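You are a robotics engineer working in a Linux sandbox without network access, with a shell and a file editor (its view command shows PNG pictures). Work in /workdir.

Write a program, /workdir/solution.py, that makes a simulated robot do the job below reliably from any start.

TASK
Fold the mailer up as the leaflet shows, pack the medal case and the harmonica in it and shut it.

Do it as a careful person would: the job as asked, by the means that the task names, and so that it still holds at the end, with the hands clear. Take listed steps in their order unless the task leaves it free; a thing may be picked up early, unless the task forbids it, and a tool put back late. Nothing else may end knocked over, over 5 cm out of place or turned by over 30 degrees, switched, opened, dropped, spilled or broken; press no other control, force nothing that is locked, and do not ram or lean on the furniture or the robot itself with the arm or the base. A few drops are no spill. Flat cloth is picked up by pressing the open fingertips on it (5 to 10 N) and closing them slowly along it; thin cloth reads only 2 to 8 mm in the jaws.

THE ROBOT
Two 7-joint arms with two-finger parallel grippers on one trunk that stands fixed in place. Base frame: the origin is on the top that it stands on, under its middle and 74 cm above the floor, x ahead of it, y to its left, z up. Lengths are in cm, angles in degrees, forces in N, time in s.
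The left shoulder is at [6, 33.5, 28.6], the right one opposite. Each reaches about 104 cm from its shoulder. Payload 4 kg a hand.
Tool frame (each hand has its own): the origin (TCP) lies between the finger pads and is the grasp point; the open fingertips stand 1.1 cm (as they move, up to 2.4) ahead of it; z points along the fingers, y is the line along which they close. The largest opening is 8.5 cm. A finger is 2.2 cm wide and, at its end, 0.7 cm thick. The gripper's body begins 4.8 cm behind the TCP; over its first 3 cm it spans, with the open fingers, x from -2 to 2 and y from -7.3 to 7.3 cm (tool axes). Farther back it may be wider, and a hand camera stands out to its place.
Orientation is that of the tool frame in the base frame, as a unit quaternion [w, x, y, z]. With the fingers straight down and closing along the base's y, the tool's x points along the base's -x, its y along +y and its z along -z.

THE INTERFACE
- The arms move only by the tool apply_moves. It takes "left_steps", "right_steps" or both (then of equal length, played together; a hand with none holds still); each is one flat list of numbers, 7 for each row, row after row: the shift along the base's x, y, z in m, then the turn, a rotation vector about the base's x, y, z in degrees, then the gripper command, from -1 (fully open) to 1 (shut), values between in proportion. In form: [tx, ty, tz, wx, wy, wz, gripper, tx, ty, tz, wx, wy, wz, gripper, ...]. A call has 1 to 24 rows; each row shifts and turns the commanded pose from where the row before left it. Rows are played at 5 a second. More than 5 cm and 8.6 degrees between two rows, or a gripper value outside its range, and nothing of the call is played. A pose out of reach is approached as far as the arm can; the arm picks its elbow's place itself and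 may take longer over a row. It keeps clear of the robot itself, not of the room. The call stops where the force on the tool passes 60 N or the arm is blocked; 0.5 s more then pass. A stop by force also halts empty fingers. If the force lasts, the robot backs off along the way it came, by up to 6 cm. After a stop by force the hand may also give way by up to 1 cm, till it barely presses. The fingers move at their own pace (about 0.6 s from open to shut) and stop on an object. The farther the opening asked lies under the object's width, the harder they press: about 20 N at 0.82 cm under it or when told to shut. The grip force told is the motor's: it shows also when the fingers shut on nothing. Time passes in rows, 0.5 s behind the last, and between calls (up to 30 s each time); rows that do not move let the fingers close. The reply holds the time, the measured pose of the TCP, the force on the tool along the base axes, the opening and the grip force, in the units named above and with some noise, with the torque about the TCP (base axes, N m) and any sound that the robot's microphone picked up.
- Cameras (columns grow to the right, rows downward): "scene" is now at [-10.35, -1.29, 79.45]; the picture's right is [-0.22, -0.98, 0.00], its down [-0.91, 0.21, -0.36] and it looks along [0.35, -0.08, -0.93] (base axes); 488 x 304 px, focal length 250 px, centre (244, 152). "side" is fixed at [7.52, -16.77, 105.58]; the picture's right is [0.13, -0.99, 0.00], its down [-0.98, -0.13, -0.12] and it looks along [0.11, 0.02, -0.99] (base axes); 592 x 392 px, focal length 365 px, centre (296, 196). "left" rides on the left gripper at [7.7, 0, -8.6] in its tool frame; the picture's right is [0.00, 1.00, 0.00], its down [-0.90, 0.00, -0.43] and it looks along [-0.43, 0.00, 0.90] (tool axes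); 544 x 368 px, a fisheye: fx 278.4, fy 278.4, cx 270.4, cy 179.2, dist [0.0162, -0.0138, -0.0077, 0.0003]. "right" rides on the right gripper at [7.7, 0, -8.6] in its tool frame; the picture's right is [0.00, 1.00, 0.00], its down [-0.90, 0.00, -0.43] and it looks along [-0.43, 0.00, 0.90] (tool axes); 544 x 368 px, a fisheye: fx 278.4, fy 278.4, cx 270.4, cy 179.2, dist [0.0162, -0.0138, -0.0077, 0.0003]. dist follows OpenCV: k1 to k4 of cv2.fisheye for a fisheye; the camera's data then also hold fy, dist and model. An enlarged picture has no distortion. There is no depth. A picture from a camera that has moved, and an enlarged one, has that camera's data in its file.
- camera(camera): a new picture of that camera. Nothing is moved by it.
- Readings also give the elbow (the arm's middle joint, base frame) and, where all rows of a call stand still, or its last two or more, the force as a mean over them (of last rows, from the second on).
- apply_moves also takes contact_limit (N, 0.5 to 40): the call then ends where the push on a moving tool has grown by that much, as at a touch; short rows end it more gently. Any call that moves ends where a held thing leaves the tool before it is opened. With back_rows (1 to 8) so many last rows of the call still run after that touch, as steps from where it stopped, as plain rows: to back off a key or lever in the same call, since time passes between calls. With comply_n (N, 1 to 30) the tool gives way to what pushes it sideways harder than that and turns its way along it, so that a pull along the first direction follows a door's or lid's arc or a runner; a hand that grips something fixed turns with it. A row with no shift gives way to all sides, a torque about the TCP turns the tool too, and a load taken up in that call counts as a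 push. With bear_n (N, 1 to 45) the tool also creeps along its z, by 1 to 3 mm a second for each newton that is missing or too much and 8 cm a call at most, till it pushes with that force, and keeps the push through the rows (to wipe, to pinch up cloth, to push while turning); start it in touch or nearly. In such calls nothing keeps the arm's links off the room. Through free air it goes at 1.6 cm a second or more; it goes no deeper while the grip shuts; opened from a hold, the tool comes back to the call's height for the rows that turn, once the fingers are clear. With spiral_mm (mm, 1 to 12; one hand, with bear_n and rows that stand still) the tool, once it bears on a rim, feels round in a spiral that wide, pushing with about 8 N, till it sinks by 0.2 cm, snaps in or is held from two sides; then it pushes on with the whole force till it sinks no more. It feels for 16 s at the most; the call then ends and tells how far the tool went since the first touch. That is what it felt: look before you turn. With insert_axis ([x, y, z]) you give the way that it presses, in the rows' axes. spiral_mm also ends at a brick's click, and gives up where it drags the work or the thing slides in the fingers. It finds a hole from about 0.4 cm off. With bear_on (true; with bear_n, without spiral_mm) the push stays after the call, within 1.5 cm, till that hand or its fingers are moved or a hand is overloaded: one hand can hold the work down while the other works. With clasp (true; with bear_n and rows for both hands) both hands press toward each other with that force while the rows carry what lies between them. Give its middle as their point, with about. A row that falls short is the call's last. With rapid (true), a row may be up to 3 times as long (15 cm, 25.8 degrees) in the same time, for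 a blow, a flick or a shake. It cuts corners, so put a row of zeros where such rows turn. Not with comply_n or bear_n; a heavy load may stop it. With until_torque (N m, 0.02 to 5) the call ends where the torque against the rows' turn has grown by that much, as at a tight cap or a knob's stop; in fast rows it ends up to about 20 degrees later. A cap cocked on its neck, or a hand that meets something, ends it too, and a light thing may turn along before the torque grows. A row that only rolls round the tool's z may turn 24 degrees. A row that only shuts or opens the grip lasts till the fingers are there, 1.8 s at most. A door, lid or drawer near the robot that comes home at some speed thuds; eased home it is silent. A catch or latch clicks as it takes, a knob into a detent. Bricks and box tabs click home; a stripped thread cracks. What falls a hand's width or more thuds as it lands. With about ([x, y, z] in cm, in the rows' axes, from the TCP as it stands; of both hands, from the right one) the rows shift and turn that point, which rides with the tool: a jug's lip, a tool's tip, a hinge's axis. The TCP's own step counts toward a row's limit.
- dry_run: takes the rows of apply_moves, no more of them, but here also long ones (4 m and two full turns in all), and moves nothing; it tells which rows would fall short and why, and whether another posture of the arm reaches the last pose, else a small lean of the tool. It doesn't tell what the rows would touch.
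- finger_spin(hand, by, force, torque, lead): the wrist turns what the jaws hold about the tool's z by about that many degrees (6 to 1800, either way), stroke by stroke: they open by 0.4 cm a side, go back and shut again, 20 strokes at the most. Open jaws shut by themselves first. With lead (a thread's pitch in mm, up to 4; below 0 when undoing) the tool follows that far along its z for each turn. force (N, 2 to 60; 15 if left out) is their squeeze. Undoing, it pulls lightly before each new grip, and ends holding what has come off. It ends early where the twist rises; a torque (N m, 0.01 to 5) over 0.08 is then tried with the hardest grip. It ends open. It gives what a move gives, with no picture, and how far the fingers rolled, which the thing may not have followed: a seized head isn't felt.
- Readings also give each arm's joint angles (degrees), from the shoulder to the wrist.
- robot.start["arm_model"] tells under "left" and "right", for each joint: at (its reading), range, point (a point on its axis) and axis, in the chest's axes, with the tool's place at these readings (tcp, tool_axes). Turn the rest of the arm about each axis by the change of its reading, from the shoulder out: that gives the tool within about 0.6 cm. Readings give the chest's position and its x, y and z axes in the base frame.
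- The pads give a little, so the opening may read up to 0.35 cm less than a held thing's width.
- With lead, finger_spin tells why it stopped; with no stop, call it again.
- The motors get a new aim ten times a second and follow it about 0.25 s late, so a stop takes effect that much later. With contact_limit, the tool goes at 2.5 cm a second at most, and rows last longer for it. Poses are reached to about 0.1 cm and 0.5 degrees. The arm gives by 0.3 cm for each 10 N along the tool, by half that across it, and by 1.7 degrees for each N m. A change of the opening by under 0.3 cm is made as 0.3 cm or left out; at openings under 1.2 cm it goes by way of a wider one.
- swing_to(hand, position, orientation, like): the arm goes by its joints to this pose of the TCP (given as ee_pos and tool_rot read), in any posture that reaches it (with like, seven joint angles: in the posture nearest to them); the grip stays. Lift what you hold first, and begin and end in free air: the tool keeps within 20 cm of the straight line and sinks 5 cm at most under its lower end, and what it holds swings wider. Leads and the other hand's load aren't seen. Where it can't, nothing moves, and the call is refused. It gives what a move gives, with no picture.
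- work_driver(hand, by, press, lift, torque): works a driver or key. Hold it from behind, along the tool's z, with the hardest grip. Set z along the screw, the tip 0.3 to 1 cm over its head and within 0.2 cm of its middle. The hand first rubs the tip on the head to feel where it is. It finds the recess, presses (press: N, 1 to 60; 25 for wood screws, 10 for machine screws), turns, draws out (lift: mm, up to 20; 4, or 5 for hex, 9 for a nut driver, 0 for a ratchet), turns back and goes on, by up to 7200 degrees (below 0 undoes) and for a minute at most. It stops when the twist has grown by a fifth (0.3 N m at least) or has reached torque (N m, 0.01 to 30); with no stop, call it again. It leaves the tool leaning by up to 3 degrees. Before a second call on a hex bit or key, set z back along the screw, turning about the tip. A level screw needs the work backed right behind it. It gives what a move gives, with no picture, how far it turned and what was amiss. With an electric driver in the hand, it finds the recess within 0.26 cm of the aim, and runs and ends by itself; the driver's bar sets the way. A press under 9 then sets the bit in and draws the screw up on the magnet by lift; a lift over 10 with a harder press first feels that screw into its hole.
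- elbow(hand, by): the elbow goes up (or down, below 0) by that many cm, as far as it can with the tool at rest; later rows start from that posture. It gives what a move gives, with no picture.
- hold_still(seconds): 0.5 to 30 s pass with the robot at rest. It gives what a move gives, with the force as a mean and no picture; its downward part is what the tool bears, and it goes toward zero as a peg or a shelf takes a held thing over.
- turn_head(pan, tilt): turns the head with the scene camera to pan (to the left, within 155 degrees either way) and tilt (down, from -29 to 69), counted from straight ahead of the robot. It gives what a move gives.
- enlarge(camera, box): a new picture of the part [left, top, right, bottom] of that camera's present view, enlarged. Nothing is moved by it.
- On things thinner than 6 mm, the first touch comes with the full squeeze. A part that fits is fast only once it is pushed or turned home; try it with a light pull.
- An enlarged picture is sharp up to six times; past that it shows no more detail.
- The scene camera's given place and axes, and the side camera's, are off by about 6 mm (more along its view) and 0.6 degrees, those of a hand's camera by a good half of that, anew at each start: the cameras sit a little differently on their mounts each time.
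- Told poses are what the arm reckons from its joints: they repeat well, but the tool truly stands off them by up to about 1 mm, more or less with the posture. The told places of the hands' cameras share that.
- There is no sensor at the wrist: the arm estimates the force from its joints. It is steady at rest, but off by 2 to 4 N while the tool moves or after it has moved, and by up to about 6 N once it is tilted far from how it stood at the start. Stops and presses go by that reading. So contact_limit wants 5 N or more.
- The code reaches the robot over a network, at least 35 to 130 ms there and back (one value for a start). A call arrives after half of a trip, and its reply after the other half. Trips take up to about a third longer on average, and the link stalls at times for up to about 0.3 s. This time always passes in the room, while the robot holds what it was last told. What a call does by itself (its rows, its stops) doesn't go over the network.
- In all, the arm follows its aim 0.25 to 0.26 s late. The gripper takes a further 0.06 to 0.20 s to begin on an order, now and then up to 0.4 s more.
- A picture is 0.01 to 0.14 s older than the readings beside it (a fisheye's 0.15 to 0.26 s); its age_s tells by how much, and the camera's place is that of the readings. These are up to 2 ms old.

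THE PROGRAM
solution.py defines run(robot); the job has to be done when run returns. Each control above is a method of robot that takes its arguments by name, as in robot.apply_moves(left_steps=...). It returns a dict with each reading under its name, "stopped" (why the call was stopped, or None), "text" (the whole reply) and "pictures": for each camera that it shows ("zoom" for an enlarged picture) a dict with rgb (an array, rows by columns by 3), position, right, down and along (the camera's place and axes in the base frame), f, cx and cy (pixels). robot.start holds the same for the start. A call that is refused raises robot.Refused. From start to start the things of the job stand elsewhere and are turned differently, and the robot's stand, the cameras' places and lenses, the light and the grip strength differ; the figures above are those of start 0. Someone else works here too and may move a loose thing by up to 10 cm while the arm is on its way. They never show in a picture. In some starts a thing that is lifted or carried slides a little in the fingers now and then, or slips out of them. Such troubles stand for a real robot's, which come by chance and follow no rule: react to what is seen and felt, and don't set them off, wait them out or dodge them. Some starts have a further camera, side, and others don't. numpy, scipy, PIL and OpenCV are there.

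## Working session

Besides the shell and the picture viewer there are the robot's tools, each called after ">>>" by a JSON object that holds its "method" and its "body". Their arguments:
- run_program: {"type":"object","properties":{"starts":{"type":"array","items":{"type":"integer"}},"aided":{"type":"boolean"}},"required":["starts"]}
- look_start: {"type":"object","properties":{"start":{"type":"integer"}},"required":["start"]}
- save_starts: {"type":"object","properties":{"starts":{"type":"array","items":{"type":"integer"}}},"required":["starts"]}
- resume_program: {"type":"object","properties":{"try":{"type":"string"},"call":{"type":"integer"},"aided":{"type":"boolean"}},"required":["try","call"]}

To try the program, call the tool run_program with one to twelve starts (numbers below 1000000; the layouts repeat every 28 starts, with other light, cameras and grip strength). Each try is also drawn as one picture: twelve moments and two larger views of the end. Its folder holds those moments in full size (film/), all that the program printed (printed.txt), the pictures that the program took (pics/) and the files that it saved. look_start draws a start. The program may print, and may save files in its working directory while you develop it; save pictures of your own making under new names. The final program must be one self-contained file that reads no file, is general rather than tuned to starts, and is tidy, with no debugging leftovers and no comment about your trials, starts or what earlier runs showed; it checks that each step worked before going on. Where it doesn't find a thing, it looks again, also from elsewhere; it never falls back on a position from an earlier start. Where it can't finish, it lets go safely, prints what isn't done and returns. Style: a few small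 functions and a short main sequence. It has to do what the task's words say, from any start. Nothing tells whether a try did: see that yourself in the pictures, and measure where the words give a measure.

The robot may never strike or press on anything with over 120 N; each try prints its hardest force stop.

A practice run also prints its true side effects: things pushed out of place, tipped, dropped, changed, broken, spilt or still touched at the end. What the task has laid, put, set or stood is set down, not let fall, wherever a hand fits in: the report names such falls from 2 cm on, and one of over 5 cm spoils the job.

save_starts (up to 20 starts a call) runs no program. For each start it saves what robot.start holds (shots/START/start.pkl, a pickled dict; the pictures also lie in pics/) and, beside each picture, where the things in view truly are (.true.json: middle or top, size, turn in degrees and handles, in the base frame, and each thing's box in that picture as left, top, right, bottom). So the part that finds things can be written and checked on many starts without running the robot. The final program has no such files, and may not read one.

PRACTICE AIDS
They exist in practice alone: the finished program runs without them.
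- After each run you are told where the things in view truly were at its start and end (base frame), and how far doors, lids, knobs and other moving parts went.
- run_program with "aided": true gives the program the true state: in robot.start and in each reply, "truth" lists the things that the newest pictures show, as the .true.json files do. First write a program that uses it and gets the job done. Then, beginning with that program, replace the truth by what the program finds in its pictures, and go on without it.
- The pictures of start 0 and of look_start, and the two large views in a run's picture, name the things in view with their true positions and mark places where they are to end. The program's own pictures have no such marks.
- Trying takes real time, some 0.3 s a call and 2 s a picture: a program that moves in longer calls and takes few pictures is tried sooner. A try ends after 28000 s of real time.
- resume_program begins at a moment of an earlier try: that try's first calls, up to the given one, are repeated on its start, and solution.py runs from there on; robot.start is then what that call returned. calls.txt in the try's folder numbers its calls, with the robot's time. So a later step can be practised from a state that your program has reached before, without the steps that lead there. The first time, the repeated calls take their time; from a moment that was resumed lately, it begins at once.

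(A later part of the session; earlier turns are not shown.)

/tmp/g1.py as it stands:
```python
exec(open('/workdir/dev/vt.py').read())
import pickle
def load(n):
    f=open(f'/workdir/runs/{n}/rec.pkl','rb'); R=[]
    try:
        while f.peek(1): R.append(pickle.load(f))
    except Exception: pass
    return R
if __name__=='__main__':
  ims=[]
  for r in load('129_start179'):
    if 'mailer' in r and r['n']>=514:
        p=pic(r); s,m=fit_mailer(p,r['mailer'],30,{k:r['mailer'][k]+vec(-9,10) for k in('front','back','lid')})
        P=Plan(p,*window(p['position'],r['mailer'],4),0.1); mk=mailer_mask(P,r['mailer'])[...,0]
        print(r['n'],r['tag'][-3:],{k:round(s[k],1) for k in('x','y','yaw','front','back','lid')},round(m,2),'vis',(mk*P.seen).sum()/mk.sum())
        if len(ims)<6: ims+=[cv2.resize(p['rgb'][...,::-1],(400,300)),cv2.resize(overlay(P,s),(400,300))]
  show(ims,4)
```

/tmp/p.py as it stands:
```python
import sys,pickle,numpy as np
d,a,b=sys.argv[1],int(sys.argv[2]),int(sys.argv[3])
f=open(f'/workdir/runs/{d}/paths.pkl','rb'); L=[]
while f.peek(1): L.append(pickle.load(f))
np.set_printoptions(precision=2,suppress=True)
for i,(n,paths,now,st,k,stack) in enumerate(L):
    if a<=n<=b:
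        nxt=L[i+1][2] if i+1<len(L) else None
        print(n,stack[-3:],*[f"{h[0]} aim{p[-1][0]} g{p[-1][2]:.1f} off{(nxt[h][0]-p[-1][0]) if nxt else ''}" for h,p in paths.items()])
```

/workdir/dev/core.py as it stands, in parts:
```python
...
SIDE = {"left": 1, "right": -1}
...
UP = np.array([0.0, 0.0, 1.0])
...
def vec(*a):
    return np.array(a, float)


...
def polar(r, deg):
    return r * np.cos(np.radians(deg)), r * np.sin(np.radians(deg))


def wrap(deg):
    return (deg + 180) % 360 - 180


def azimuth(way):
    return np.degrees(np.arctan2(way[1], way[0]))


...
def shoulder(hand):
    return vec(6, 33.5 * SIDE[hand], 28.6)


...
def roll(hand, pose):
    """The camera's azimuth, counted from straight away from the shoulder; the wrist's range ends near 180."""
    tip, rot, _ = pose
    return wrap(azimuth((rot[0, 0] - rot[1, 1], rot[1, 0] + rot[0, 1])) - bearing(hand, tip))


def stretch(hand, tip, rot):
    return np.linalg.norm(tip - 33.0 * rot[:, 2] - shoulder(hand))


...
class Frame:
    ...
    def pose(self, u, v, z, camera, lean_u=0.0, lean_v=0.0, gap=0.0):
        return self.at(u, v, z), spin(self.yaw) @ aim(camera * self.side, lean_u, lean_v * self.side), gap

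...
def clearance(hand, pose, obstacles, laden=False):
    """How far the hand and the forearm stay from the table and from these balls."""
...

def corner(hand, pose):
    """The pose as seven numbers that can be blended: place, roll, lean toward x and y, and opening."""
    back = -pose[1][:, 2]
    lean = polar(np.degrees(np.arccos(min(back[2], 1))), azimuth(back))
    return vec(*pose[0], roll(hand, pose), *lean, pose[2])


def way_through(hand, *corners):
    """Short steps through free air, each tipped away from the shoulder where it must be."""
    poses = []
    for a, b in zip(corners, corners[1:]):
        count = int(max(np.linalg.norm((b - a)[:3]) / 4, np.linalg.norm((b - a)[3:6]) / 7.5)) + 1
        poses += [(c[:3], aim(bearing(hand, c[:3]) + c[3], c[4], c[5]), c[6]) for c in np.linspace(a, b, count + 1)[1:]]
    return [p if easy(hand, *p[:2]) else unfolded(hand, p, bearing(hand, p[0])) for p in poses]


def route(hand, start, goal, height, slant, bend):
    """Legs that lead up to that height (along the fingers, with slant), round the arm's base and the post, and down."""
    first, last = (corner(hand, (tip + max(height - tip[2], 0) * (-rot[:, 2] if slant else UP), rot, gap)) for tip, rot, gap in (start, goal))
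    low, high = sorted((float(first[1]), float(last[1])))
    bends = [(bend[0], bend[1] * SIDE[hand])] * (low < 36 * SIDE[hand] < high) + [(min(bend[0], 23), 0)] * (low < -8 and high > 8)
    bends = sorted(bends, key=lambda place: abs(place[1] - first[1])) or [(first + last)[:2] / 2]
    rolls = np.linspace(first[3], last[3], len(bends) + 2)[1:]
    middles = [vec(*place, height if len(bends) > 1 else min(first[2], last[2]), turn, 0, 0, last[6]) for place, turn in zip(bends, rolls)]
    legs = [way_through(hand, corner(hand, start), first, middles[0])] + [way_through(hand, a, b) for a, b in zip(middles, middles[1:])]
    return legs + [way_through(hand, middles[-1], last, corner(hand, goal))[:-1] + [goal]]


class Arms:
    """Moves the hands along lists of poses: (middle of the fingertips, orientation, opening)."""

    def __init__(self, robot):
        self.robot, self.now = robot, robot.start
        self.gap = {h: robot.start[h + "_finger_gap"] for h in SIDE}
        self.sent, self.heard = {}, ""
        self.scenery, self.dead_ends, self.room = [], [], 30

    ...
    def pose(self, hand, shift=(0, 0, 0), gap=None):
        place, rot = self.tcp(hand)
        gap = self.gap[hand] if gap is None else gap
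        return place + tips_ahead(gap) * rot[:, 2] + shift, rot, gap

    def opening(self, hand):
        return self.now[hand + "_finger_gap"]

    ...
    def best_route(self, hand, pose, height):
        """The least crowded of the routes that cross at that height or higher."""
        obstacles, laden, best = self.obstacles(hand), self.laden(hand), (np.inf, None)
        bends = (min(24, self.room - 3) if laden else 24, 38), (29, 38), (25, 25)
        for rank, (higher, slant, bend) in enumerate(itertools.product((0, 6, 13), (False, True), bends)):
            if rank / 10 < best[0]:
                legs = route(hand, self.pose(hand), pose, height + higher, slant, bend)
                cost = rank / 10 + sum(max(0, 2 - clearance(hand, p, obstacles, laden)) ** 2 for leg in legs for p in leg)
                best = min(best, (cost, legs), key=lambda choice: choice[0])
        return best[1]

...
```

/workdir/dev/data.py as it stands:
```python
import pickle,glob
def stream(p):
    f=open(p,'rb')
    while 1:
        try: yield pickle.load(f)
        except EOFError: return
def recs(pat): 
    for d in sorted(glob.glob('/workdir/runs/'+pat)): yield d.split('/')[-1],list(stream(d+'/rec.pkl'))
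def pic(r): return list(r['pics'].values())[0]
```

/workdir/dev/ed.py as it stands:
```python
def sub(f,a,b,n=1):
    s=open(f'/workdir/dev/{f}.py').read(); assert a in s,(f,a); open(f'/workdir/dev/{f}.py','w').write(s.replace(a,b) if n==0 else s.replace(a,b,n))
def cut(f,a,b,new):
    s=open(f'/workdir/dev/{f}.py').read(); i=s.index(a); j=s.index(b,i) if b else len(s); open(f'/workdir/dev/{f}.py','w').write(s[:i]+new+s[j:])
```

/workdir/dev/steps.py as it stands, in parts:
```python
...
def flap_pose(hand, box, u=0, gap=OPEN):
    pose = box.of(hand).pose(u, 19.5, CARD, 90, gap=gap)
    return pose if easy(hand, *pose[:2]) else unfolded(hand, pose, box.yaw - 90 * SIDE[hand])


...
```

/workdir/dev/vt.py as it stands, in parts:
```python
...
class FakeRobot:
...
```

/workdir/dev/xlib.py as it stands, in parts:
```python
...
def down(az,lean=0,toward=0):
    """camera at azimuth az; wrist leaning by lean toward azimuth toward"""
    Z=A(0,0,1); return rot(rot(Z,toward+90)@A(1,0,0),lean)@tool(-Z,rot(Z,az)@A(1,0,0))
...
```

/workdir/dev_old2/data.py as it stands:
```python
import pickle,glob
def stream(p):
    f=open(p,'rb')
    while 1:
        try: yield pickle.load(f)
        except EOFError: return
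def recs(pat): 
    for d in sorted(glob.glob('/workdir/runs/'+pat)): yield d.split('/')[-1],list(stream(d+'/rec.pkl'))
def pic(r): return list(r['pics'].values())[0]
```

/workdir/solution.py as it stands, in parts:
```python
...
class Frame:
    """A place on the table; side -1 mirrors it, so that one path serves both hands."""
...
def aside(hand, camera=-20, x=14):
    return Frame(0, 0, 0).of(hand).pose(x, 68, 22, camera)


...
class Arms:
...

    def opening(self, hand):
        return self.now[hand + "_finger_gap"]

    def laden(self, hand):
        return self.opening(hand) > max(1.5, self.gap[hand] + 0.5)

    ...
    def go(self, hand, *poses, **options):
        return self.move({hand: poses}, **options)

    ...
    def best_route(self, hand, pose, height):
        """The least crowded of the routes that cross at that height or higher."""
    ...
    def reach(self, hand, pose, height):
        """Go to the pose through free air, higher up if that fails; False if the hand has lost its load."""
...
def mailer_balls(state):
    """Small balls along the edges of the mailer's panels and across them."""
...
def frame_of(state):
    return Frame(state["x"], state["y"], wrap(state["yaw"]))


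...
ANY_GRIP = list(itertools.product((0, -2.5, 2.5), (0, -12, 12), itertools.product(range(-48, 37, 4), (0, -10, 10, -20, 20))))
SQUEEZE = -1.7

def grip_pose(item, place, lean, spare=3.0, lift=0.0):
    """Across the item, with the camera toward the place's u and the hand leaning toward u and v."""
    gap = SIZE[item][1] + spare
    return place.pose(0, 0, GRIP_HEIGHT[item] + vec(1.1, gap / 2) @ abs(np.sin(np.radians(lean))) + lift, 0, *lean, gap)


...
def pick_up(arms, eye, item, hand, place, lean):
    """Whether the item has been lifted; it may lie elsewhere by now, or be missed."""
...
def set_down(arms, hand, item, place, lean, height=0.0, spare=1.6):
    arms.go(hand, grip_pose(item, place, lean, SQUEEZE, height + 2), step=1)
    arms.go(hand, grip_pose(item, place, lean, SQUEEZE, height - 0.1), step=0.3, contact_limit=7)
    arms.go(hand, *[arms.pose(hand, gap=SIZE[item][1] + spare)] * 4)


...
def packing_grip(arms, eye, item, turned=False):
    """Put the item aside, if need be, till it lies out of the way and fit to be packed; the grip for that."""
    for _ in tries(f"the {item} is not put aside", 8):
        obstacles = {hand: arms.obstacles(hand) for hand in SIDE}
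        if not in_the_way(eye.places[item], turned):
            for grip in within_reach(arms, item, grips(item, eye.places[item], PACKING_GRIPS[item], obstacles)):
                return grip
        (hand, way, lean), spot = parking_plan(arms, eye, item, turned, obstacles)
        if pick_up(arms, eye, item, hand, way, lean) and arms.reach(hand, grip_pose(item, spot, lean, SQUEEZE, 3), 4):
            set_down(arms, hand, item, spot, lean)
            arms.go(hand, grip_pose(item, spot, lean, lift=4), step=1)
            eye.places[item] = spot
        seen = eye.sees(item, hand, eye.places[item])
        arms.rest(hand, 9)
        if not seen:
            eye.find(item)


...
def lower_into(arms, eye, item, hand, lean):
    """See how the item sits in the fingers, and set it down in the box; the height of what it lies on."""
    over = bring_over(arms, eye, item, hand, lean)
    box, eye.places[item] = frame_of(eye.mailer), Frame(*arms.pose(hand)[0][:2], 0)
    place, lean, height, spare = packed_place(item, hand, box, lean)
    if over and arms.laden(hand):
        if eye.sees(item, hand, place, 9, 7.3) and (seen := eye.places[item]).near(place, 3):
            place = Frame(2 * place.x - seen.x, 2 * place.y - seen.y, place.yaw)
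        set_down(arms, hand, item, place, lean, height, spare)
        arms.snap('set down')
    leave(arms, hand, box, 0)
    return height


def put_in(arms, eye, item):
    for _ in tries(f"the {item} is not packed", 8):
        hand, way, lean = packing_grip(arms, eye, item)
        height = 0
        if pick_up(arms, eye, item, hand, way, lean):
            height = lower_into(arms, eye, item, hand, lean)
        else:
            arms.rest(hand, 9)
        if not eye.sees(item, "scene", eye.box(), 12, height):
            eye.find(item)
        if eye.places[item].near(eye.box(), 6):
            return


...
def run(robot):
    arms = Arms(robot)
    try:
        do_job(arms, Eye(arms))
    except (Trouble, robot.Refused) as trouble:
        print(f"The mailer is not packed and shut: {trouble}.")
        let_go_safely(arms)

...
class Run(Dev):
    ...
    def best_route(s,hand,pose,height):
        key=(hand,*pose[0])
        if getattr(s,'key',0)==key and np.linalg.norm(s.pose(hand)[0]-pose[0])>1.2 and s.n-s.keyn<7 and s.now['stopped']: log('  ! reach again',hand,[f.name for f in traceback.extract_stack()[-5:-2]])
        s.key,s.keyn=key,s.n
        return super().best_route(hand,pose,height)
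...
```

```bash
cd /workdir; dev/lg | cut -c1-230
```

```text
#153 t351 EYE! drag_to x1 (1.6,-6.3,9.8) err(0.27,0.09,-0.2)
#154 t=359 l[25.0, 25.0, 12.1] F[-1, 0, 0] g7.1 j20,12,-4,134,1,45,122 sw1 e14,31,70
#156 t=365 l[-2.7, 12.8, 1.0] F[0, -1, 0] g7.1 j89,34,-25,141,35,17,115 sw15 e7,9,63
#157 t=366 l[-2.8, 12.7, 0.4] F[0, -1, 22] g7.3 j92,35,-22,141,37,15,114 sw14 e6,9,63
#158 t=369 l[6.8, 12.2, 0.3] F[-9, 0, 24] g7.4 j64,37,-26,141,43,19,132 sw17 e17,11,62
#160 t=371 l[6.9, 12.2, 1.7] F[1, -1, -1] g7.0 j61,34,-31,140,40,23,134 sw18 e18,13,63
#161 t=376 l[24.9, 25.0, 12.1] F[1, 0, -2] g7.0 j3,13,-22,133,6,46,129 sw6 e15,33,70
#163 t=382 l[14.0, 67.9, 22.0] F[-1, -1, 0] g7.0 j-54,12,29,109,-7,61,105 sw-6 e11,41,70
#165 t382 EYE drag_to x2 (8.2,-7.4,3.6) err(0.22,0.07,-0.4)
#166 t=391 l[23.9, 38.0, 12.0] F[0, -1, 0] g8.3 j-13,12,3,135,0,46,91 sw-0 e15,36,70
#168 t=395 l[23.0, -0.1, 11.9] F[0, 0, 0] g8.3 j45,25,-24,114,15,44,65 sw12 e19,21,67
#170 t=399 l[7.0, -11.9, 0.7] F[0, 0, 0] g8.3 j82,43,-9,106,12,32,61 sw7 e10,5,59
#171 t=400 l[7.1, -12.0, 0.3] F[2, 3, 23] g8.6 j82,44,-9,105,12,32,61 sw8 e11,4,59
#172 t=402 l[10.0, -11.7, -0.1] F[-5, -2, 14] g8.8 j78,44,-10,107,13,30,64 sw8 e13,4,59
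#174 t=404 l[10.0, -11.7, 1.3] F[0, -1, 0] g8.3 j78,42,-10,106,13,32,64 sw8 e13,6,60
#175 t=406 l[23.0, -0.0, 11.9] F[1, 0, 1] g8.3 j55,23,-10,115,6,42,77 sw5 e16,20,67
#177 t=410 l[24.0, 38.0, 11.9] F[0, -1, -1] g8.3 j1,12,20,136,-5,46,98 sw-4 e15,33,70
#179 t=414 l[14.0, 68.0, 21.9] F[0, -1, 0] g8.3 j-39,14,47,109,-12,62,111 sw-12 e14,40,69
#180 t414 EYE! drag_to x1 (10.9,-7.3,5.7) err(0.30,0.11,-0.3) back=38/34
#181 t414 drag_to BW=34 LBE=1 LDW=1 D=-1 RBE=1 RDW=1 TF=19 box=(10.6,-7.4,6.0,0) meda=(27.9,-43.9,1.0,-60.0,0) harm=(4.9,-48.4,1.0,44.0,0)
DONE 414.0 cpu 13.5
```

```bash
cd /workdir; cat > /tmp/g4.py <<'E'
exec(open('/workdir/dev/vt.py').read())
for run,ns in(('129_start151',(167,168,169,170)),('130_start151',(160,))):
  for n,paths,now,st_,k,who in stream(f'/workdir/runs/{run}/paths.pkl'):
    if n in ns:
        print(run,n,who[-3:],k)
        for h,ps in paths.items():
            for p in [now[h]]+list(ps): print('    ',np.round(corner(h,p),1),'r %.1f'%np.hypot(*(p[0]-shoulder(h))[:2]),'st %.1f %.1f'%(stretch(h,*p[:2]),stretch(h,p[0]-42*UP,p[1])), 'wrist r %.1f'%np.hypot(*(p[0]-33*p[1][:,2]-shoulder(h))[:2]))
import glob,collections
c=collections.Counter()
for d in glob.glob('/workdir/runs/12[09]_*'):
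  for n,paths,now,st_,k,who in stream(d+'/paths.pkl'):
    if 'reach' in who[-2:]:
      for h,ps in paths.items():
        r=min(np.hypot(*(p[0]-shoulder(h))[:2]) for p in ps); e=min(np.hypot(*(p[0]-shoulder(h))[:2]) for p in (now[h],ps[-1]))
        if r<17 and r<e-1: c[int(r)]+=1; print(d[-12:],n,h,who[-4:-2],round(r,1),np.round(now[h][0]),np.round(ps[-1][0])) if r<15 else 0
print(sorted(c.items()))
E
python3 /tmp/g4.py
```

```text
129_start151 167 ['drag_to', 'drag', 'go'] {'step': 1.2, 'bear_n': 22}
     [   2.    12.2    0.2 -163.5    0.4   -7.3    7. ] r 21.7 st 26.1 45.6 wrist r 25.7
     [   3.8   12.2    0.5 -168.3    0.9   -9.     7. ] r 21.4 st 26.9 45.9 wrist r 26.5
     [   5.7   12.2    0.5 -173.3    0.9   -9.     7. ] r 21.3 st 26.8 45.9 wrist r 26.4
     [   7.6   12.3    0.5 -178.4    0.9   -9.     7. ] r 21.3 st 26.8 45.9 wrist r 26.4
     [  9.5  12.3   0.5 176.6   0.9  -9.    7. ] r 21.5 st 27.0 46.0 wrist r 26.6
129_start151 168 ['lift', 'insist', 'go'] {'go_on': False}
     [  9.1  12.4   0.3 177.4   2.7  -9.    7. ] r 21.3 st 27.0 46.2 wrist r 26.7
     [  9.1  12.4   1.8 177.4   2.7  -9.    7. ] r 21.3 st 27.3 45.0 wrist r 26.7
129_start151 169 ['lift', 'insist', 'go'] {'go_on': False}
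     [  9.5  12.5   1.1 176.8   1.2  -9.7   7. ] r 21.3 st 27.4 45.7 wrist r 26.9
     [  9.1  12.4   1.8 177.4   2.7  -9.    7. ] r 21.3 st 27.3 45.0 wrist r 26.7
129_start151 170 ['rest', 'reach', 'go'] {'step': 4.8, 'turn': 8.5}
     [  9.1  12.4   1.8 177.2   2.5  -8.8   7. ] r 21.4 st 27.2 44.9 wrist r 26.6
     [  9.1  12.4   5.2 177.2   2.5  -8.8   7. ] r 21.4 st 28.1 42.2 wrist r 26.6
     [  9.1  12.4   8.6 177.2   2.5  -8.8   7. ] r 21.4 st 29.4 39.7 wrist r 26.6
     [  9.1  12.4  12.  177.2   2.5  -8.8   7. ] r 21.4 st 31.0 37.2 wrist r 26.6
     [  9.9  13.7  12.2 169.9   2.8 -10.3   7. ] r 20.2 st 30.8 36.9 wrist r 26.3
     [ 10.7  15.1  12.2 162.7   3.3 -11.8   7. ] r 19.0 st 30.5 36.9 wrist r 26.0
     [ 11.5  16.4  12.3 155.5   4.3 -14.1   7. ] r 17.9 st 30.6 37.3 wrist r 26.3
     [ 12.2  17.8  12.3 148.4   5.  -14.4   7. ] r 16.9 st 29.9 36.8 wrist r 25.6
     [ 13.   19.1  12.3 141.2   6.3 -15.5   7. ] r 16.0 st 29.7 36.9 wrist r 25.5
     [ 13.8  20.5  12.3 134.1   7.9 -16.3   7. ] r 15.2 st 29.5 37.1 wrist r 25.4
     [ 14.6  21.8  12.2 126.9   9.4 -16.    7. ] r 14.5 st 29.1 36.8 wrist r 25.0
     [ 15.4  23.2  12.2 119.8  11.6 -16.2   7. ] r 14.0 st 29.1 37.2 wrist r 25.2
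     [ 16.2  24.5  12.2 112.6  13.4 -15.2   7. ] r 13.6 st 28.9 37.1 wrist r 24.9
     [ 16.9  25.9  12.1 105.4  15.2 -13.8   7. ] r 13.3 st 28.8 37.1 wrist r 24.9
     [ 17.7  27.2  12.1  98.3  17.  -12.1   7. ] r 13.3 st 28.8 37.3 wrist r 25.0
     [18.5 28.6 12.1 91.  17.7 -9.8  7. ] r 13.5 st 28.7 37.1 wrist r 24.8
     [19.3 29.9 12.  83.8 18.2 -7.4  7. ] r 13.8 st 28.7 37.1 wrist r 24.8
     [20.1 31.3 12.  76.5 18.5 -5.1  7. ] r 14.3 st 29.0 37.1 wrist r 25.0
     [20.9 32.6 12.1 69.3 18.5 -2.9  7. ] r 14.9 st 29.4 37.3 wrist r 25.5
     [21.6 34.  12.1 62.  17.4 -0.9  7. ] r 15.7 st 29.6 37.1 wrist r 25.5
     [22.4 35.3 12.2 54.7 16.2  0.8  7. ] r 16.5 st 29.9 37.1 wrist r 25.7
     [23.2 36.7 12.2 47.4 14.9  2.2  7. ] r 17.5 st 30.3 37.2 wrist r 26.1
     [24.  38.  12.2 40.1 12.6  3.2  7. ] r 18.6 st 30.4 36.9 wrist r 26.0
130_start151 160 ['rest', 'reach', 'go'] {'step': 4.8, 'turn': 8.5}
     [   6.9   12.2    1.7 -173.3    2.9   -8.4    7. ] r 21.3 st 26.9 44.8 wrist r 26.3
     [   6.9   12.2    5.2 -173.3    2.9   -8.4    7. ] r 21.3 st 27.8 42.0 wrist r 26.3
     [   6.9   12.2    8.6 -173.3    2.9   -8.4    7. ] r 21.3 st 29.1 39.4 wrist r 26.3
     [   6.9   12.2   12.2 -173.3    3.    -9.4    7. ] r 21.3 st 31.3 37.3 wrist r 26.8
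     [   9.9   14.3   12.2 -167.     3.4  -11.9    7. ] r 19.6 st 31.0 37.3 wrist r 26.6
     [  12.9   16.5   12.2 -160.5    5.   -13.     7. ] r 18.4 st 30.6 37.2 wrist r 26.3
     [  15.9   18.6   12.2 -154.1    7.   -12.5    7. ] r 17.9 st 30.4 37.1 wrist r 26.1
     [  19.    20.7   12.2 -147.7    8.8  -10.5    7. ] r 18.2 st 30.4 37.0 wrist r 26.0
     [  22.    22.9   12.2 -141.4    9.7   -7.5    7. ] r 19.2 st 30.6 37.0 wrist r 26.2
     [  25.    25.    12.1 -135.1    9.1   -4.1    7. ] r 20.8 st 31.0 37.1 wrist r 26.5
129_start179 134 left ['hold_flap', 'hold'] 9.4 [24. 38.  9.] [-2. 13.  1.]
129_start179 185 left ['hold_flap', 'hold'] 13.4 [24. 38.  9.] [ 9. 12.  1.]
129_start179 200 left ['let_go', 'rest'] 13.3 [ 9. 12.  1.] [24. 38. 12.]
129_start153 140 left ['hold_flap', 'hold'] 9.1 [24. 38.  9.] [-3. 13.  1.]
129_start154 125 left ['hold_flap', 'hold'] 9.6 [24. 38.  9.] [-2. 12.  1.]
120_start123 132 left ['hold_flap', 'hold'] 9.5 [24. 38.  9.] [-2. 13.  1.]
120_start123 154 left ['drag', 'hold'] 10.9 [29. 38. 12.] [-3. 13.  1.]
120_start123 184 left ['hold_flap', 'hold'] 13.5 [24. 38.  9.] [ 9. 12.  1.]
120_start123 199 left ['let_go', 'rest'] 13.4 [ 9. 12.  1.] [24. 38. 12.]
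129_start182 128 left ['hold_flap', 'hold'] 9.6 [24. 38.  9.] [-2. 12.  1.]
129_start182 179 left ['hold_flap', 'hold'] 13.3 [24. 38.  9.] [ 9. 12.  1.]
129_start182 194 left ['let_go', 'rest'] 13.2 [ 9. 12.  1.] [24. 38. 12.]
/120_start98 126 left ['hold_flap', 'hold'] 9.5 [24. 38.  9.] [-2. 13.  1.]
/120_start98 177 left ['hold_flap', 'hold'] 13.5 [24. 38.  9.] [10. 12.  1.]
/120_start98 192 left ['let_go', 'rest'] 13.5 [10. 12.  1.] [24. 38. 12.]
120_start115 154 left ['hold_flap', 'hold'] 9.5 [24. 38.  9.] [-1. 13.  1.]
120_start115 205 left ['hold_flap', 'hold'] 13.6 [24. 38.  9.] [10. 12.  1.]
120_start115 220 left ['let_go', 'rest'] 13.6 [10. 12.  1.] [24. 38. 12.]
120_start115 599 right ['put_in', 'lower_into'] 14.7 [ 16. -48.   4.] [ 25. -25.  10.]
120_start125 138 left ['hold_flap', 'hold'] 9.3 [24. 38.  9.] [-3. 12.  1.]
120_start125 545 left ['put_in', 'lower_into'] 12.4 [ 3. 65.  4.] [25. 25. 10.]
129_start152 86 right ['g', 'packing_grip'] 13.8 [ 24. -38.   4.] [  6. -50.   4.]
129_start152 434 right ['put_in', 'lower_into'] 13.9 [  6. -50.   4.] [ 24. -38.  10.]
129_start149 146 left ['hold_flap', 'hold'] 11.7 [24. 38.  9.] [ 5. 13.  1.]
129_start149 161 left ['let_go', 'rest'] 13.4 [ 5. 13.  1.] [29. 38. 12.]
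129_start149 167 left ['drag', 'hold'] 13.1 [29. 38. 12.] [ 4. 13.  1.]
129_start149 172 left ['drag_to', 'rest'] 15.0 [14. 13.  2.] [24. 38. 12.]
120_start100 38 left ['g', 'packing_grip'] 14.8 [24. 38.  4.] [ 4. 54.  4.]
120_start100 362 left ['put_in', 'lower_into'] 13.8 [ 3. 52.  4.] [24. 38.  4.]
129_start151 132 left ['hold_flap', 'hold'] 9.5 [24. 38.  9.] [-2. 13.  1.]
129_start151 170 left ['drag_to', 'rest'] 13.3 [ 9. 12.  2.] [24. 38. 12.]
129_start142 115 left ['hold_flap', 'hold'] 9.5 [24. 38.  9.] [-2. 12.  1.]
129_start142 137 left ['drag', 'hold'] 11.1 [29. 38. 12.] [-3. 12.  1.]
129_start142 167 left ['hold_flap', 'hold'] 13.2 [24. 38.  9.] [ 9. 12.  1.]
129_start142 183 left ['let_go', 'rest'] 13.2 [ 9. 12.  2.] [24. 38. 12.]
120_start105 39 right ['packing_grip', 'pick_up'] 13.8 [ 24. -38.   9.] [ 11. -14.   5.]
120_start105 46 right ['g', 'packing_grip'] 13.6 [ 11. -15.   4.] [ 24. -38.   4.]
[(9, 10), (10, 1), (11, 2), (12, 1), (13, 20), (14, 3), (15, 206), (16, 318)]
```

```bash
cd /workdir; cat > /tmp/g5.py <<'E'
exec(open('/tmp/g1.py').read().split("if __name__")[0])
import glob,os,collections
c=collections.defaultdict(list)
for d in sorted(glob.glob('/workdir/runs/12[09]_*')):
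  n=os.path.basename(d)
  for r in load(n):
    a=Arms(FakeRobot(r['now']))
    for h in SIDE:
        ro=roll(h,a.pose(h)); j=r['now'][h+'_joint angles'][6]; g=-SIDE[h]*j
        who=[w for w in (r['tag'] if isinstance(r['tag'],list) else [r['tag']]) if w not in('box','angle','g')][-1]
        c[h,who[:14]].append(ro-g)
        if abs(ro)>150 and who=='hold_down': print(n,r['n'],h,np.round(a.pose(h)[0]),round(ro),r['now'][h+'_joint angles'])
print({k:(round(min(v)),round(max(v))) for k,v in c.items() if max(map(abs,v))>45})
E
python3 /tmp/g5.py
```

```text
120_start115 158 left [-1. 13.  0.] -152 [91.8, 35.8, -17.4, 142.3, 32.7, 12.4, 122.7]
120_start115 208 left [10. 12.  0.] 173 [87.0, 34.0, 9.1, 143.5, -22.2, 10.9, -150.8]
120_start123 136 left [-2. 13.  0.] -150 [93.3, 35.5, -17.7, 143.0, 39.1, 11.4, 113.6]
120_start123 187 left [ 9. 12.  0.] 176 [93.0, 34.3, 16.4, 143.8, -41.3, 13.2, -132.4]
120_start125 193 left [ 8. 12.  0.] -175 [69.6, 36.0, -20.0, 142.7, 48.0, 14.7, 126.1]
120_start98 180 left [10. 12.  0.] 175 [92.2, 34.2, 15.2, 143.9, -39.2, 12.3, -134.8]
129_start142 170 left [ 9. 12.  0.] 179 [89.0, 34.0, 8.8, 143.7, -26.6, 10.6, -151.3]
129_start149 149 left [ 5. 13.  0.] 173 [101.3, 34.2, 9.6, 143.4, -19.9, 12.4, -153.1]
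129_start153 196 left [ 8. 12.  0.] -175 [70.9, 35.7, -17.9, 142.2, 40.8, 14.9, 133.8]
129_start154 129 left [-2. 13.  0.] -151 [90.5, 36.2, -21.1, 142.4, 44.7, 12.9, 108.3]
129_start154 179 left [ 8. 12.  0.] -179 [73.4, 34.9, -12.7, 143.4, 37.9, 11.6, 140.3]
129_start179 188 left [ 9. 12.  0.] 177 [95.3, 34.6, 18.1, 144.5, -46.1, 13.0, -129.0]
129_start182 132 left [-2. 13.  0.] -151 [91.9, 35.9, -19.1, 142.3, 40.0, 12.4, 113.0]
129_start182 182 left [ 9. 12.  0.] 179 [97.1, 34.8, 20.1, 143.7, -46.6, 15.0, -130.2]
{('right', 'look_round'): (-64, 4), ('left', 'sees'): (-55, 76), ('right', 'sees'): (-75, 76), ('left', 'hold_down'): (-57, 49), ('right', 'hold_down'): (-59, 37), ('right', 'raise_walls'): (-60, 21), ('left', 'build_side'): (-46, 16), ('left', 'snap build_sid'): (-46, 10), ('left', 'build_sides'): (-46, 10), ('left', 'lower_into'): (-49, 75), ('right', 'lower_into'): (-74, 48), ('left', 'snap fold_wing'): (162, 169), ('right', 'snap fold_wing'): (-170, 32), ('left', 'lid_is_down'): (63, 65), ('left', 'stand_lid_up'): (-49, 49), ('left', 'snap let go'): (1, 246)}
```

```bash
cd /workdir; python3 - <<'E'
exec(open('/workdir/dev/ed.py').read())
cut('core','def corner(','def way_through','''def corner(hand, pose, rolled=0.0):
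    """The pose as seven numbers that can be blended: place, roll (the one nearest to rolled), lean toward x and y, and opening."""
    back = -pose[1][:, 2]
    lean = polar(np.degrees(np.arccos(min(back[2], 1))), azimuth(back))
    return vec(*pose[0], rolled + wrap(roll(hand, pose) - rolled), *lean, pose[2])


''')
cut('core','def route(','class Arms','''def route(hand, start, rolled, goal, height, slant, bend):
    """Legs that lead up to that height (along the fingers, with slant), round the arm's base and the post, and down."""
    def with_top(pose, about):
        tip, rot, gap = pose
        foot = corner(hand, pose, about)
        return foot, corner(hand, (tip + max(height - tip[2], 0) * (-rot[:, 2] if slant else UP), rot, gap), foot[3])

    (begin, first), (end, last) = with_top(start, rolled), with_top(goal, 0)
    low, high = sorted((float(first[1]), float(last[1])))
    bends = [(bend[0], bend[1] * SIDE[hand])] * (low < 36 * SIDE[hand] < high) + [(min(bend[0], 23), 0)] * (low < -8 and high > 8)
    bends = sorted(bends, key=lambda place: abs(place[1] - first[1])) or [(first + last)[:2] / 2]
    rolls = np.linspace(first[3], last[3], len(bends) + 2)[1:]
    middles = [vec(*place, height if len(bends) > 1 else min(first[2], last[2]), turn, 0, 0, last[6]) for place, turn in zip(bends, rolls)]
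    legs = [way_through(hand, begin, first, middles[0])] + [way_through(hand, a, b) for a, b in zip(middles, middles[1:])]
    return legs + [way_through(hand, middles[-1], last, end)[:-1] + [goal]]


''')
sub('core',"""        bends = (min(24, self.room - 3) if laden else 24, 38), (29, 38), (25, 25)
""","""        rolled = -SIDE[hand] * self.now[hand + "_joint angles"][6]
        bends = (min(24, self.room - 3) if laden else 24, 38), (29, 38), (25, 25)
""")
sub('core',"""                legs = route(hand, self.pose(hand), pose, height + higher, slant, bend)
                cost = rank / 10 + sum(max(0, 2 - clearance(hand, p, obstacles, laden)) ** 2 for leg in legs for p in leg)
""","""                legs = route(hand, self.pose(hand), rolled, pose, height + higher, slant, bend)
                cost = rank / 10 + sum(crowding(hand, p, obstacles, laden) for leg in legs for p in leg)
""")
sub('core','''def corner(''','''def crowding(hand, pose, obstacles, laden):
    """Grows as the hand nears an obstacle or passes under its own shoulder."""
    under = 12 - np.linalg.norm((pose[0] - shoulder(hand))[:2])
    return max(0, 2 - clearance(hand, pose, obstacles, laden)) ** 2 + max(0, under) / 10


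def corner(''')
E
grep -n -B3 -A4 "FORCE\|force on the tool passed" runs/129_start158/log.txt | cut -c1-250; python3 /tmp/p.py 129_start158 336 346 | cut -c1-200; grep -h "force on the tool passed" runs/11[27]*/log.txt runs/120*/log.txt | cut -c1-130
```

```text
28-#303 t803 EYE build_side x1 (21.6,-2.9,-15.0) err(-0.06,0.06,0.0) left inner=21/21
29-#331 t=855 l[23.7, 5.9, 1.0] F[-2, 1, 12] g0.9 j61,31,-4,136,55,11,77 sw3 e17,14,65 heard: click, click
30-#340 t875 build_side BW=89 FW=91 LBE=90 LFE=90 LIW=97 LDW=-1 LOW=90 LWT=82 D=7 RIW=91 RWT=90 box=(21.7,-2.8,-15.0,0)
31:#341 t=876 r[16.9, -10.9, 0.4] F[-1, 0, 2] g0.9 j35,34,-22,140,17,11,94 sw13 e25,-20,64 stopped in row 1 (right hand): the force on the tool passed its limit at 60 N (the readings are from after the stop); th
32-#351 t895 build_sides D=10 RWT=88 box=(21.7,-0.1,-1.0,0)
33-#353 t895 packing_grip 
34-#358 t904 SEES right True meda (17.9,-58.3,-0) err(0.18,-0.34,-0.5) z1.0 tilt0
35-#375 t934 SEES right True meda (22.5,-0.2,-1) err(0.13,-0.03,-0.0) z8.8 tilt4
336 ['rest', 'reach', 'go'] l aim[24.   38.   12.11] g0.0 off[-0.06  0.07 -0.03]
338 ['rest', 'reach', 'go'] l aim[14. 68. 22.] g0.0 off[ 0.   -0.05 -0.06]
340 ['lift', 'insist', 'go'] r aim[ 16.89 -10.85   1.05] g0.0 off[ 0.01 -0.   -0.59]
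342 ['carry', 'insist', 'go'] r aim[19.  -9.   0.9] g0.0 off[-0.04 -0.02  0.04]
343 ['lift', 'insist', 'go'] r aim[18.96 -9.02  1.54] g0.0 off[-0.01 -0.02 -0.05]
344 ['let_go_of_wall', 'insist', 'go'] r aim[19.  -9.   1.2] g3.0 off[0.   0.02 0.03]
345 ['leave', 'insist', 'go'] r aim[14.5  -8.98  9.  ] g3.0 off[0.03 0.01 0.  ]
346 ['rest', 'reach', 'go'] r aim[ 24.   -38.    26.12] g3.0 off[-0.08 -0.04  0.02]
#463 t=1186 l[23.3, 5.6, 6.7] F[-1, -1, 8] g2.1 j50,22,-19,133,36,25,94 sw8 e17,21,68 stopped in row 3 (left hand): the force on t
#464 t=1188 l[23.3, 5.5, 6.7] F[0, 0, 10] g2.5 j50,23,-19,132,37,25,93 sw9 e17,21,68 stopped in row 6 (left hand): the force on th
#465 t=1190 l[23.3, 5.4, 6.7] F[-2, -1, 9] g2.1 j49,23,-20,132,38,25,93 sw9 e17,21,68 stopped in row 6 (left hand): the force on t
#466 t=1191 l[23.3, 5.5, 6.7] F[-1, 0, 7] g1.1 j49,23,-21,132,38,26,92 sw9 e17,21,68 stopped in row 6 (left hand): the force on th
#467 t=1193 l[23.3, 5.4, 6.7] F[1, 0, 3] g0.0 j47,23,-22,133,38,25,93 sw10 e17,22,67 stopped in row 6 (left hand): the force on th
#468 t=1194 l[23.3, 5.4, 6.7] F[-2, 3, 9] g0.0 j48,22,-21,134,40,24,91 sw9 e17,22,68 stopped in row 6 (left hand): the force on th
#469 t=1196 l[23.2, 5.3, 6.7] F[-1, 1, 10] g0.0 j48,22,-22,134,41,23,90 sw9 e17,22,68 stopped in row 6 (left hand): the force on t
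#470 t=1198 l[23.1, 5.2, 6.7] F[-2, 1, 8] g0.0 j48,22,-22,134,42,23,89 sw10 e17,22,68 stopped in row 6 (left hand): the force on t
#471 t=1200 l[22.9, 5.2, 6.7] F[-2, 1, 12] g0.0 j48,22,-22,135,43,22,88 sw10 e17,22,68 stopped in row 6 (left hand): the force on 
#472 t=1201 l[22.8, 5.2, 6.6] F[-1, 1, 13] g1.8 j46,22,-23,135,43,22,88 sw10 e17,22,68 stopped in row 6 (left hand): the force on 
#477 t=1213 l[23.7, 6.2, 6.6] F[-1, 0, 9] g0.2 j44,23,-25,133,43,27,88 sw11 e18,22,67 stopped in row 10 (left hand): the force on 
#478 t=1215 l[23.7, 6.3, 6.7] F[0, 3, 7] g0.3 j44,23,-26,133,43,26,89 sw11 e18,22,67 stopped in row 6 (left hand): the force on th
#479 t=1217 l[23.7, 6.1, 6.7] F[-2, 2, 9] g0.0 j44,23,-26,134,44,26,87 sw11 e18,22,67 stopped in row 6 (left hand): the force on t
#480 t=1218 l[23.7, 6.0, 6.7] F[0, 1, 8] g0.0 j44,23,-26,134,45,26,86 sw11 e18,22,67 stopped in row 6 (left hand): the force on th
#481 t=1220 l[23.7, 6.0, 6.7] F[0, 1, 8] g0.0 j44,23,-26,134,45,26,86 sw12 e18,22,67 stopped in row 6 (left hand): the force on th
#482 t=1221 l[23.6, 5.9, 6.7] F[0, 1, 10] g0.0 j43,23,-27,133,45,26,86 sw12 e18,22,67 stopped in row 5 (left hand): the force on t
#483 t=1223 l[23.5, 5.9, 6.5] F[-1, 2, 11] g1.5 j43,24,-27,133,45,27,86 sw12 e19,22,67 stopped in row 6 (left hand): the force on 
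#488 t=1236 l[23.6, 6.0, 6.7] F[-1, 0, 9] g0.1 j40,24,-30,133,46,27,86 sw13 e19,23,67 stopped in row 10 (left hand): the force on 
#489 t=1238 l[23.6, 5.9, 6.6] F[0, 2, 6] g0.9 j41,24,-30,134,47,26,85 sw13 e19,22,67 stopped in row 6 (left hand): the force on th
#490 t=1239 l[23.7, 5.9, 6.6] F[-2, 1, 7] g0.0 j41,24,-30,134,47,26,85 sw13 e19,23,67 stopped in row 6 (left hand): the force on t
#491 t=1241 l[23.6, 5.9, 6.7] F[-2, 0, 10] g0.0 j41,24,-29,134,48,26,84 sw13 e19,23,67 stopped in row 6 (left hand): the force on 
#492 t=1242 l[23.5, 5.8, 6.7] F[0, 2, 9] g0.0 j40,24,-30,134,48,26,84 sw13 e19,23,67 stopped in row 5 (left hand): the force on th
#493 t=1244 l[23.4, 5.7, 6.7] F[0, 1, 9] g0.0 j41,24,-30,134,48,26,83 sw13 e19,23,67 stopped in row 5 (left hand): the force on th
#494 t=1246 l[23.4, 5.8, 6.3] F[-2, 4, 15] g2.0 j41,24,-30,134,49,26,82 sw13 e19,22,67 stopped in row 6 (left hand): the force on 
#127 t=259 l[20.8, 7.4, 9.2] F[3, 1, -1] g8.5 j27,26,-44,130,32,35,88 sw19 e22,26,67 stopped in row 4 (right hand): the force on t
#240 t=556 l[19.5, -4.1, 0.1] F[-1, 1, 4] g8.7 j54,42,-22,117,34,27,58 sw16 e23,11,60 stopped in row 9 (left hand): the force on t
#398 t=934 r[16.8, -10.8, 0.4] F[-2, -1, -2] g0.9 j37,34,-20,140,10,11,101 sw12 e25,-20,64 stopped in row 1 (right hand): the forc
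```

```bash
cd /workdir; python3 - <<'E'
exec(open('/workdir/dev/ed.py').read())
sub('items',"SQUEEZE = -1.7","SQUEEZE = -1.8")
sub('core',"max(1.5, self.gap[hand] + 0.5)","max(1.5, self.gap[hand] + 0.6)")
sub('core',"""    def opening(self, hand):""","""    def below(self, hand):
        return Frame(*self.pose(hand)[0][:2], 0)

    def opening(self, hand):""")
sub('items',"Frame(*arms.pose(hand)[0][:2], 0)","arms.below(hand)")
sub('items',"""        if pick_up(arms, eye, item, hand, way, lean) and arms.reach(hand, grip_pose(item, spot, lean, SQUEEZE, 3), 4):
            set_down(arms, hand, item, spot, lean)
            arms.go(hand, grip_pose(item, spot, lean, lift=4), step=1)
            eye.places[item] = spot
""","""        if pick_up(arms, eye, item, hand, way, lean):
            if arms.reach(hand, grip_pose(item, spot, lean, SQUEEZE, 3), 4):
                set_down(arms, hand, item, spot, lean)
                arms.go(hand, grip_pose(item, spot, lean, lift=4), step=1)
            eye.places[item] = arms.below(hand)
""")
sub('fin',"except (Trouble, robot.Refused) as trouble:","except Exception as trouble:")
E
cat > /tmp/g6.py <<'E'
exec(open('/tmp/g1.py').read().split("if __name__")[0])
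exec(open('/workdir/dev/steps.py').read())
for run,n in(('129_start151',163),('129_start179',188),('129_start153',196),('129_start182',132)):
    r=[r for r in load(run) if r['n']==n][0]; a=Arms(FakeRobot(r['now'])); a.scenery=mailer_balls(r['mailer']); b=frame_of(r['mailer'])
    goal=flap_pose('left',b,-1,7) if n==163 else aside('left')
    for g in (goal,)+((flap_pose('left',Frame(1.5,-6,10)),flap_pose('left',Frame(11,-7,6))) if n==163 else ()):
        legs=a.best_route('left',g,9)
        print(run,[ (np.round(corner('left',l[-1])[:4]).tolist(), round(min(np.hypot(*(p[0]-shoulder('left'))[:2]) for p in l),1),len(l)) for l in legs])
E
python3 /tmp/g6.py; dev/final; python3 -m pyflakes solution.py 2>&1 | head; python3 -c "
import importlib.util,sys
s=importlib.util.spec_from_file_location('s','/workdir/solution.py');m=importlib.util.module_from_spec(s);s.loader.exec_module(m);print(m.run)"; wc solution.py; grep -n "snap\|print\|#" solution.py; awk 'length>150' solution.py | wc -l
```

```text
129_start151 [([29.0, 38.0, 9.0, -130.0], np.float64(22.6), 11), ([2.0, 12.0, 0.0, -163.0], np.float64(12.7), 13)]
129_start151 [([25.0, 25.0, 9.0, -123.0], np.float64(16.4), 13), ([-2.0, 13.0, 0.0, -149.0], np.float64(15.4), 11)]
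129_start151 [([24.0, 38.0, 9.0, 40.0], np.float64(18.5), 20), ([9.0, 12.0, 0.0, 178.0], np.float64(13.3), 22)]
129_start179 [([24.0, 38.0, 9.0, 40.0], np.float64(13.3), 22), ([14.0, 68.0, 22.0, -97.0], np.float64(18.5), 20)]
129_start153 [([29.0, 38.0, 9.0, -136.0], np.float64(14.9), 12), ([14.0, 68.0, 22.0, -97.0], np.float64(22.6), 10)]
129_start182 [([25.0, 25.0, 9.0, -124.0], np.float64(15.8), 11), ([14.0, 68.0, 22.0, -97.0], np.float64(16.4), 13)]
python3.13: No module named pyflakes
<function run at 0x7f51ceb42de0>
 1440  8910 67922 solution.py
1439:        print(f"The mailer is not packed and shut: {trouble}.")
3
```

```bash
cd /workdir; cp solution.py dev/final_v1.py
```

```text
(no output)
```

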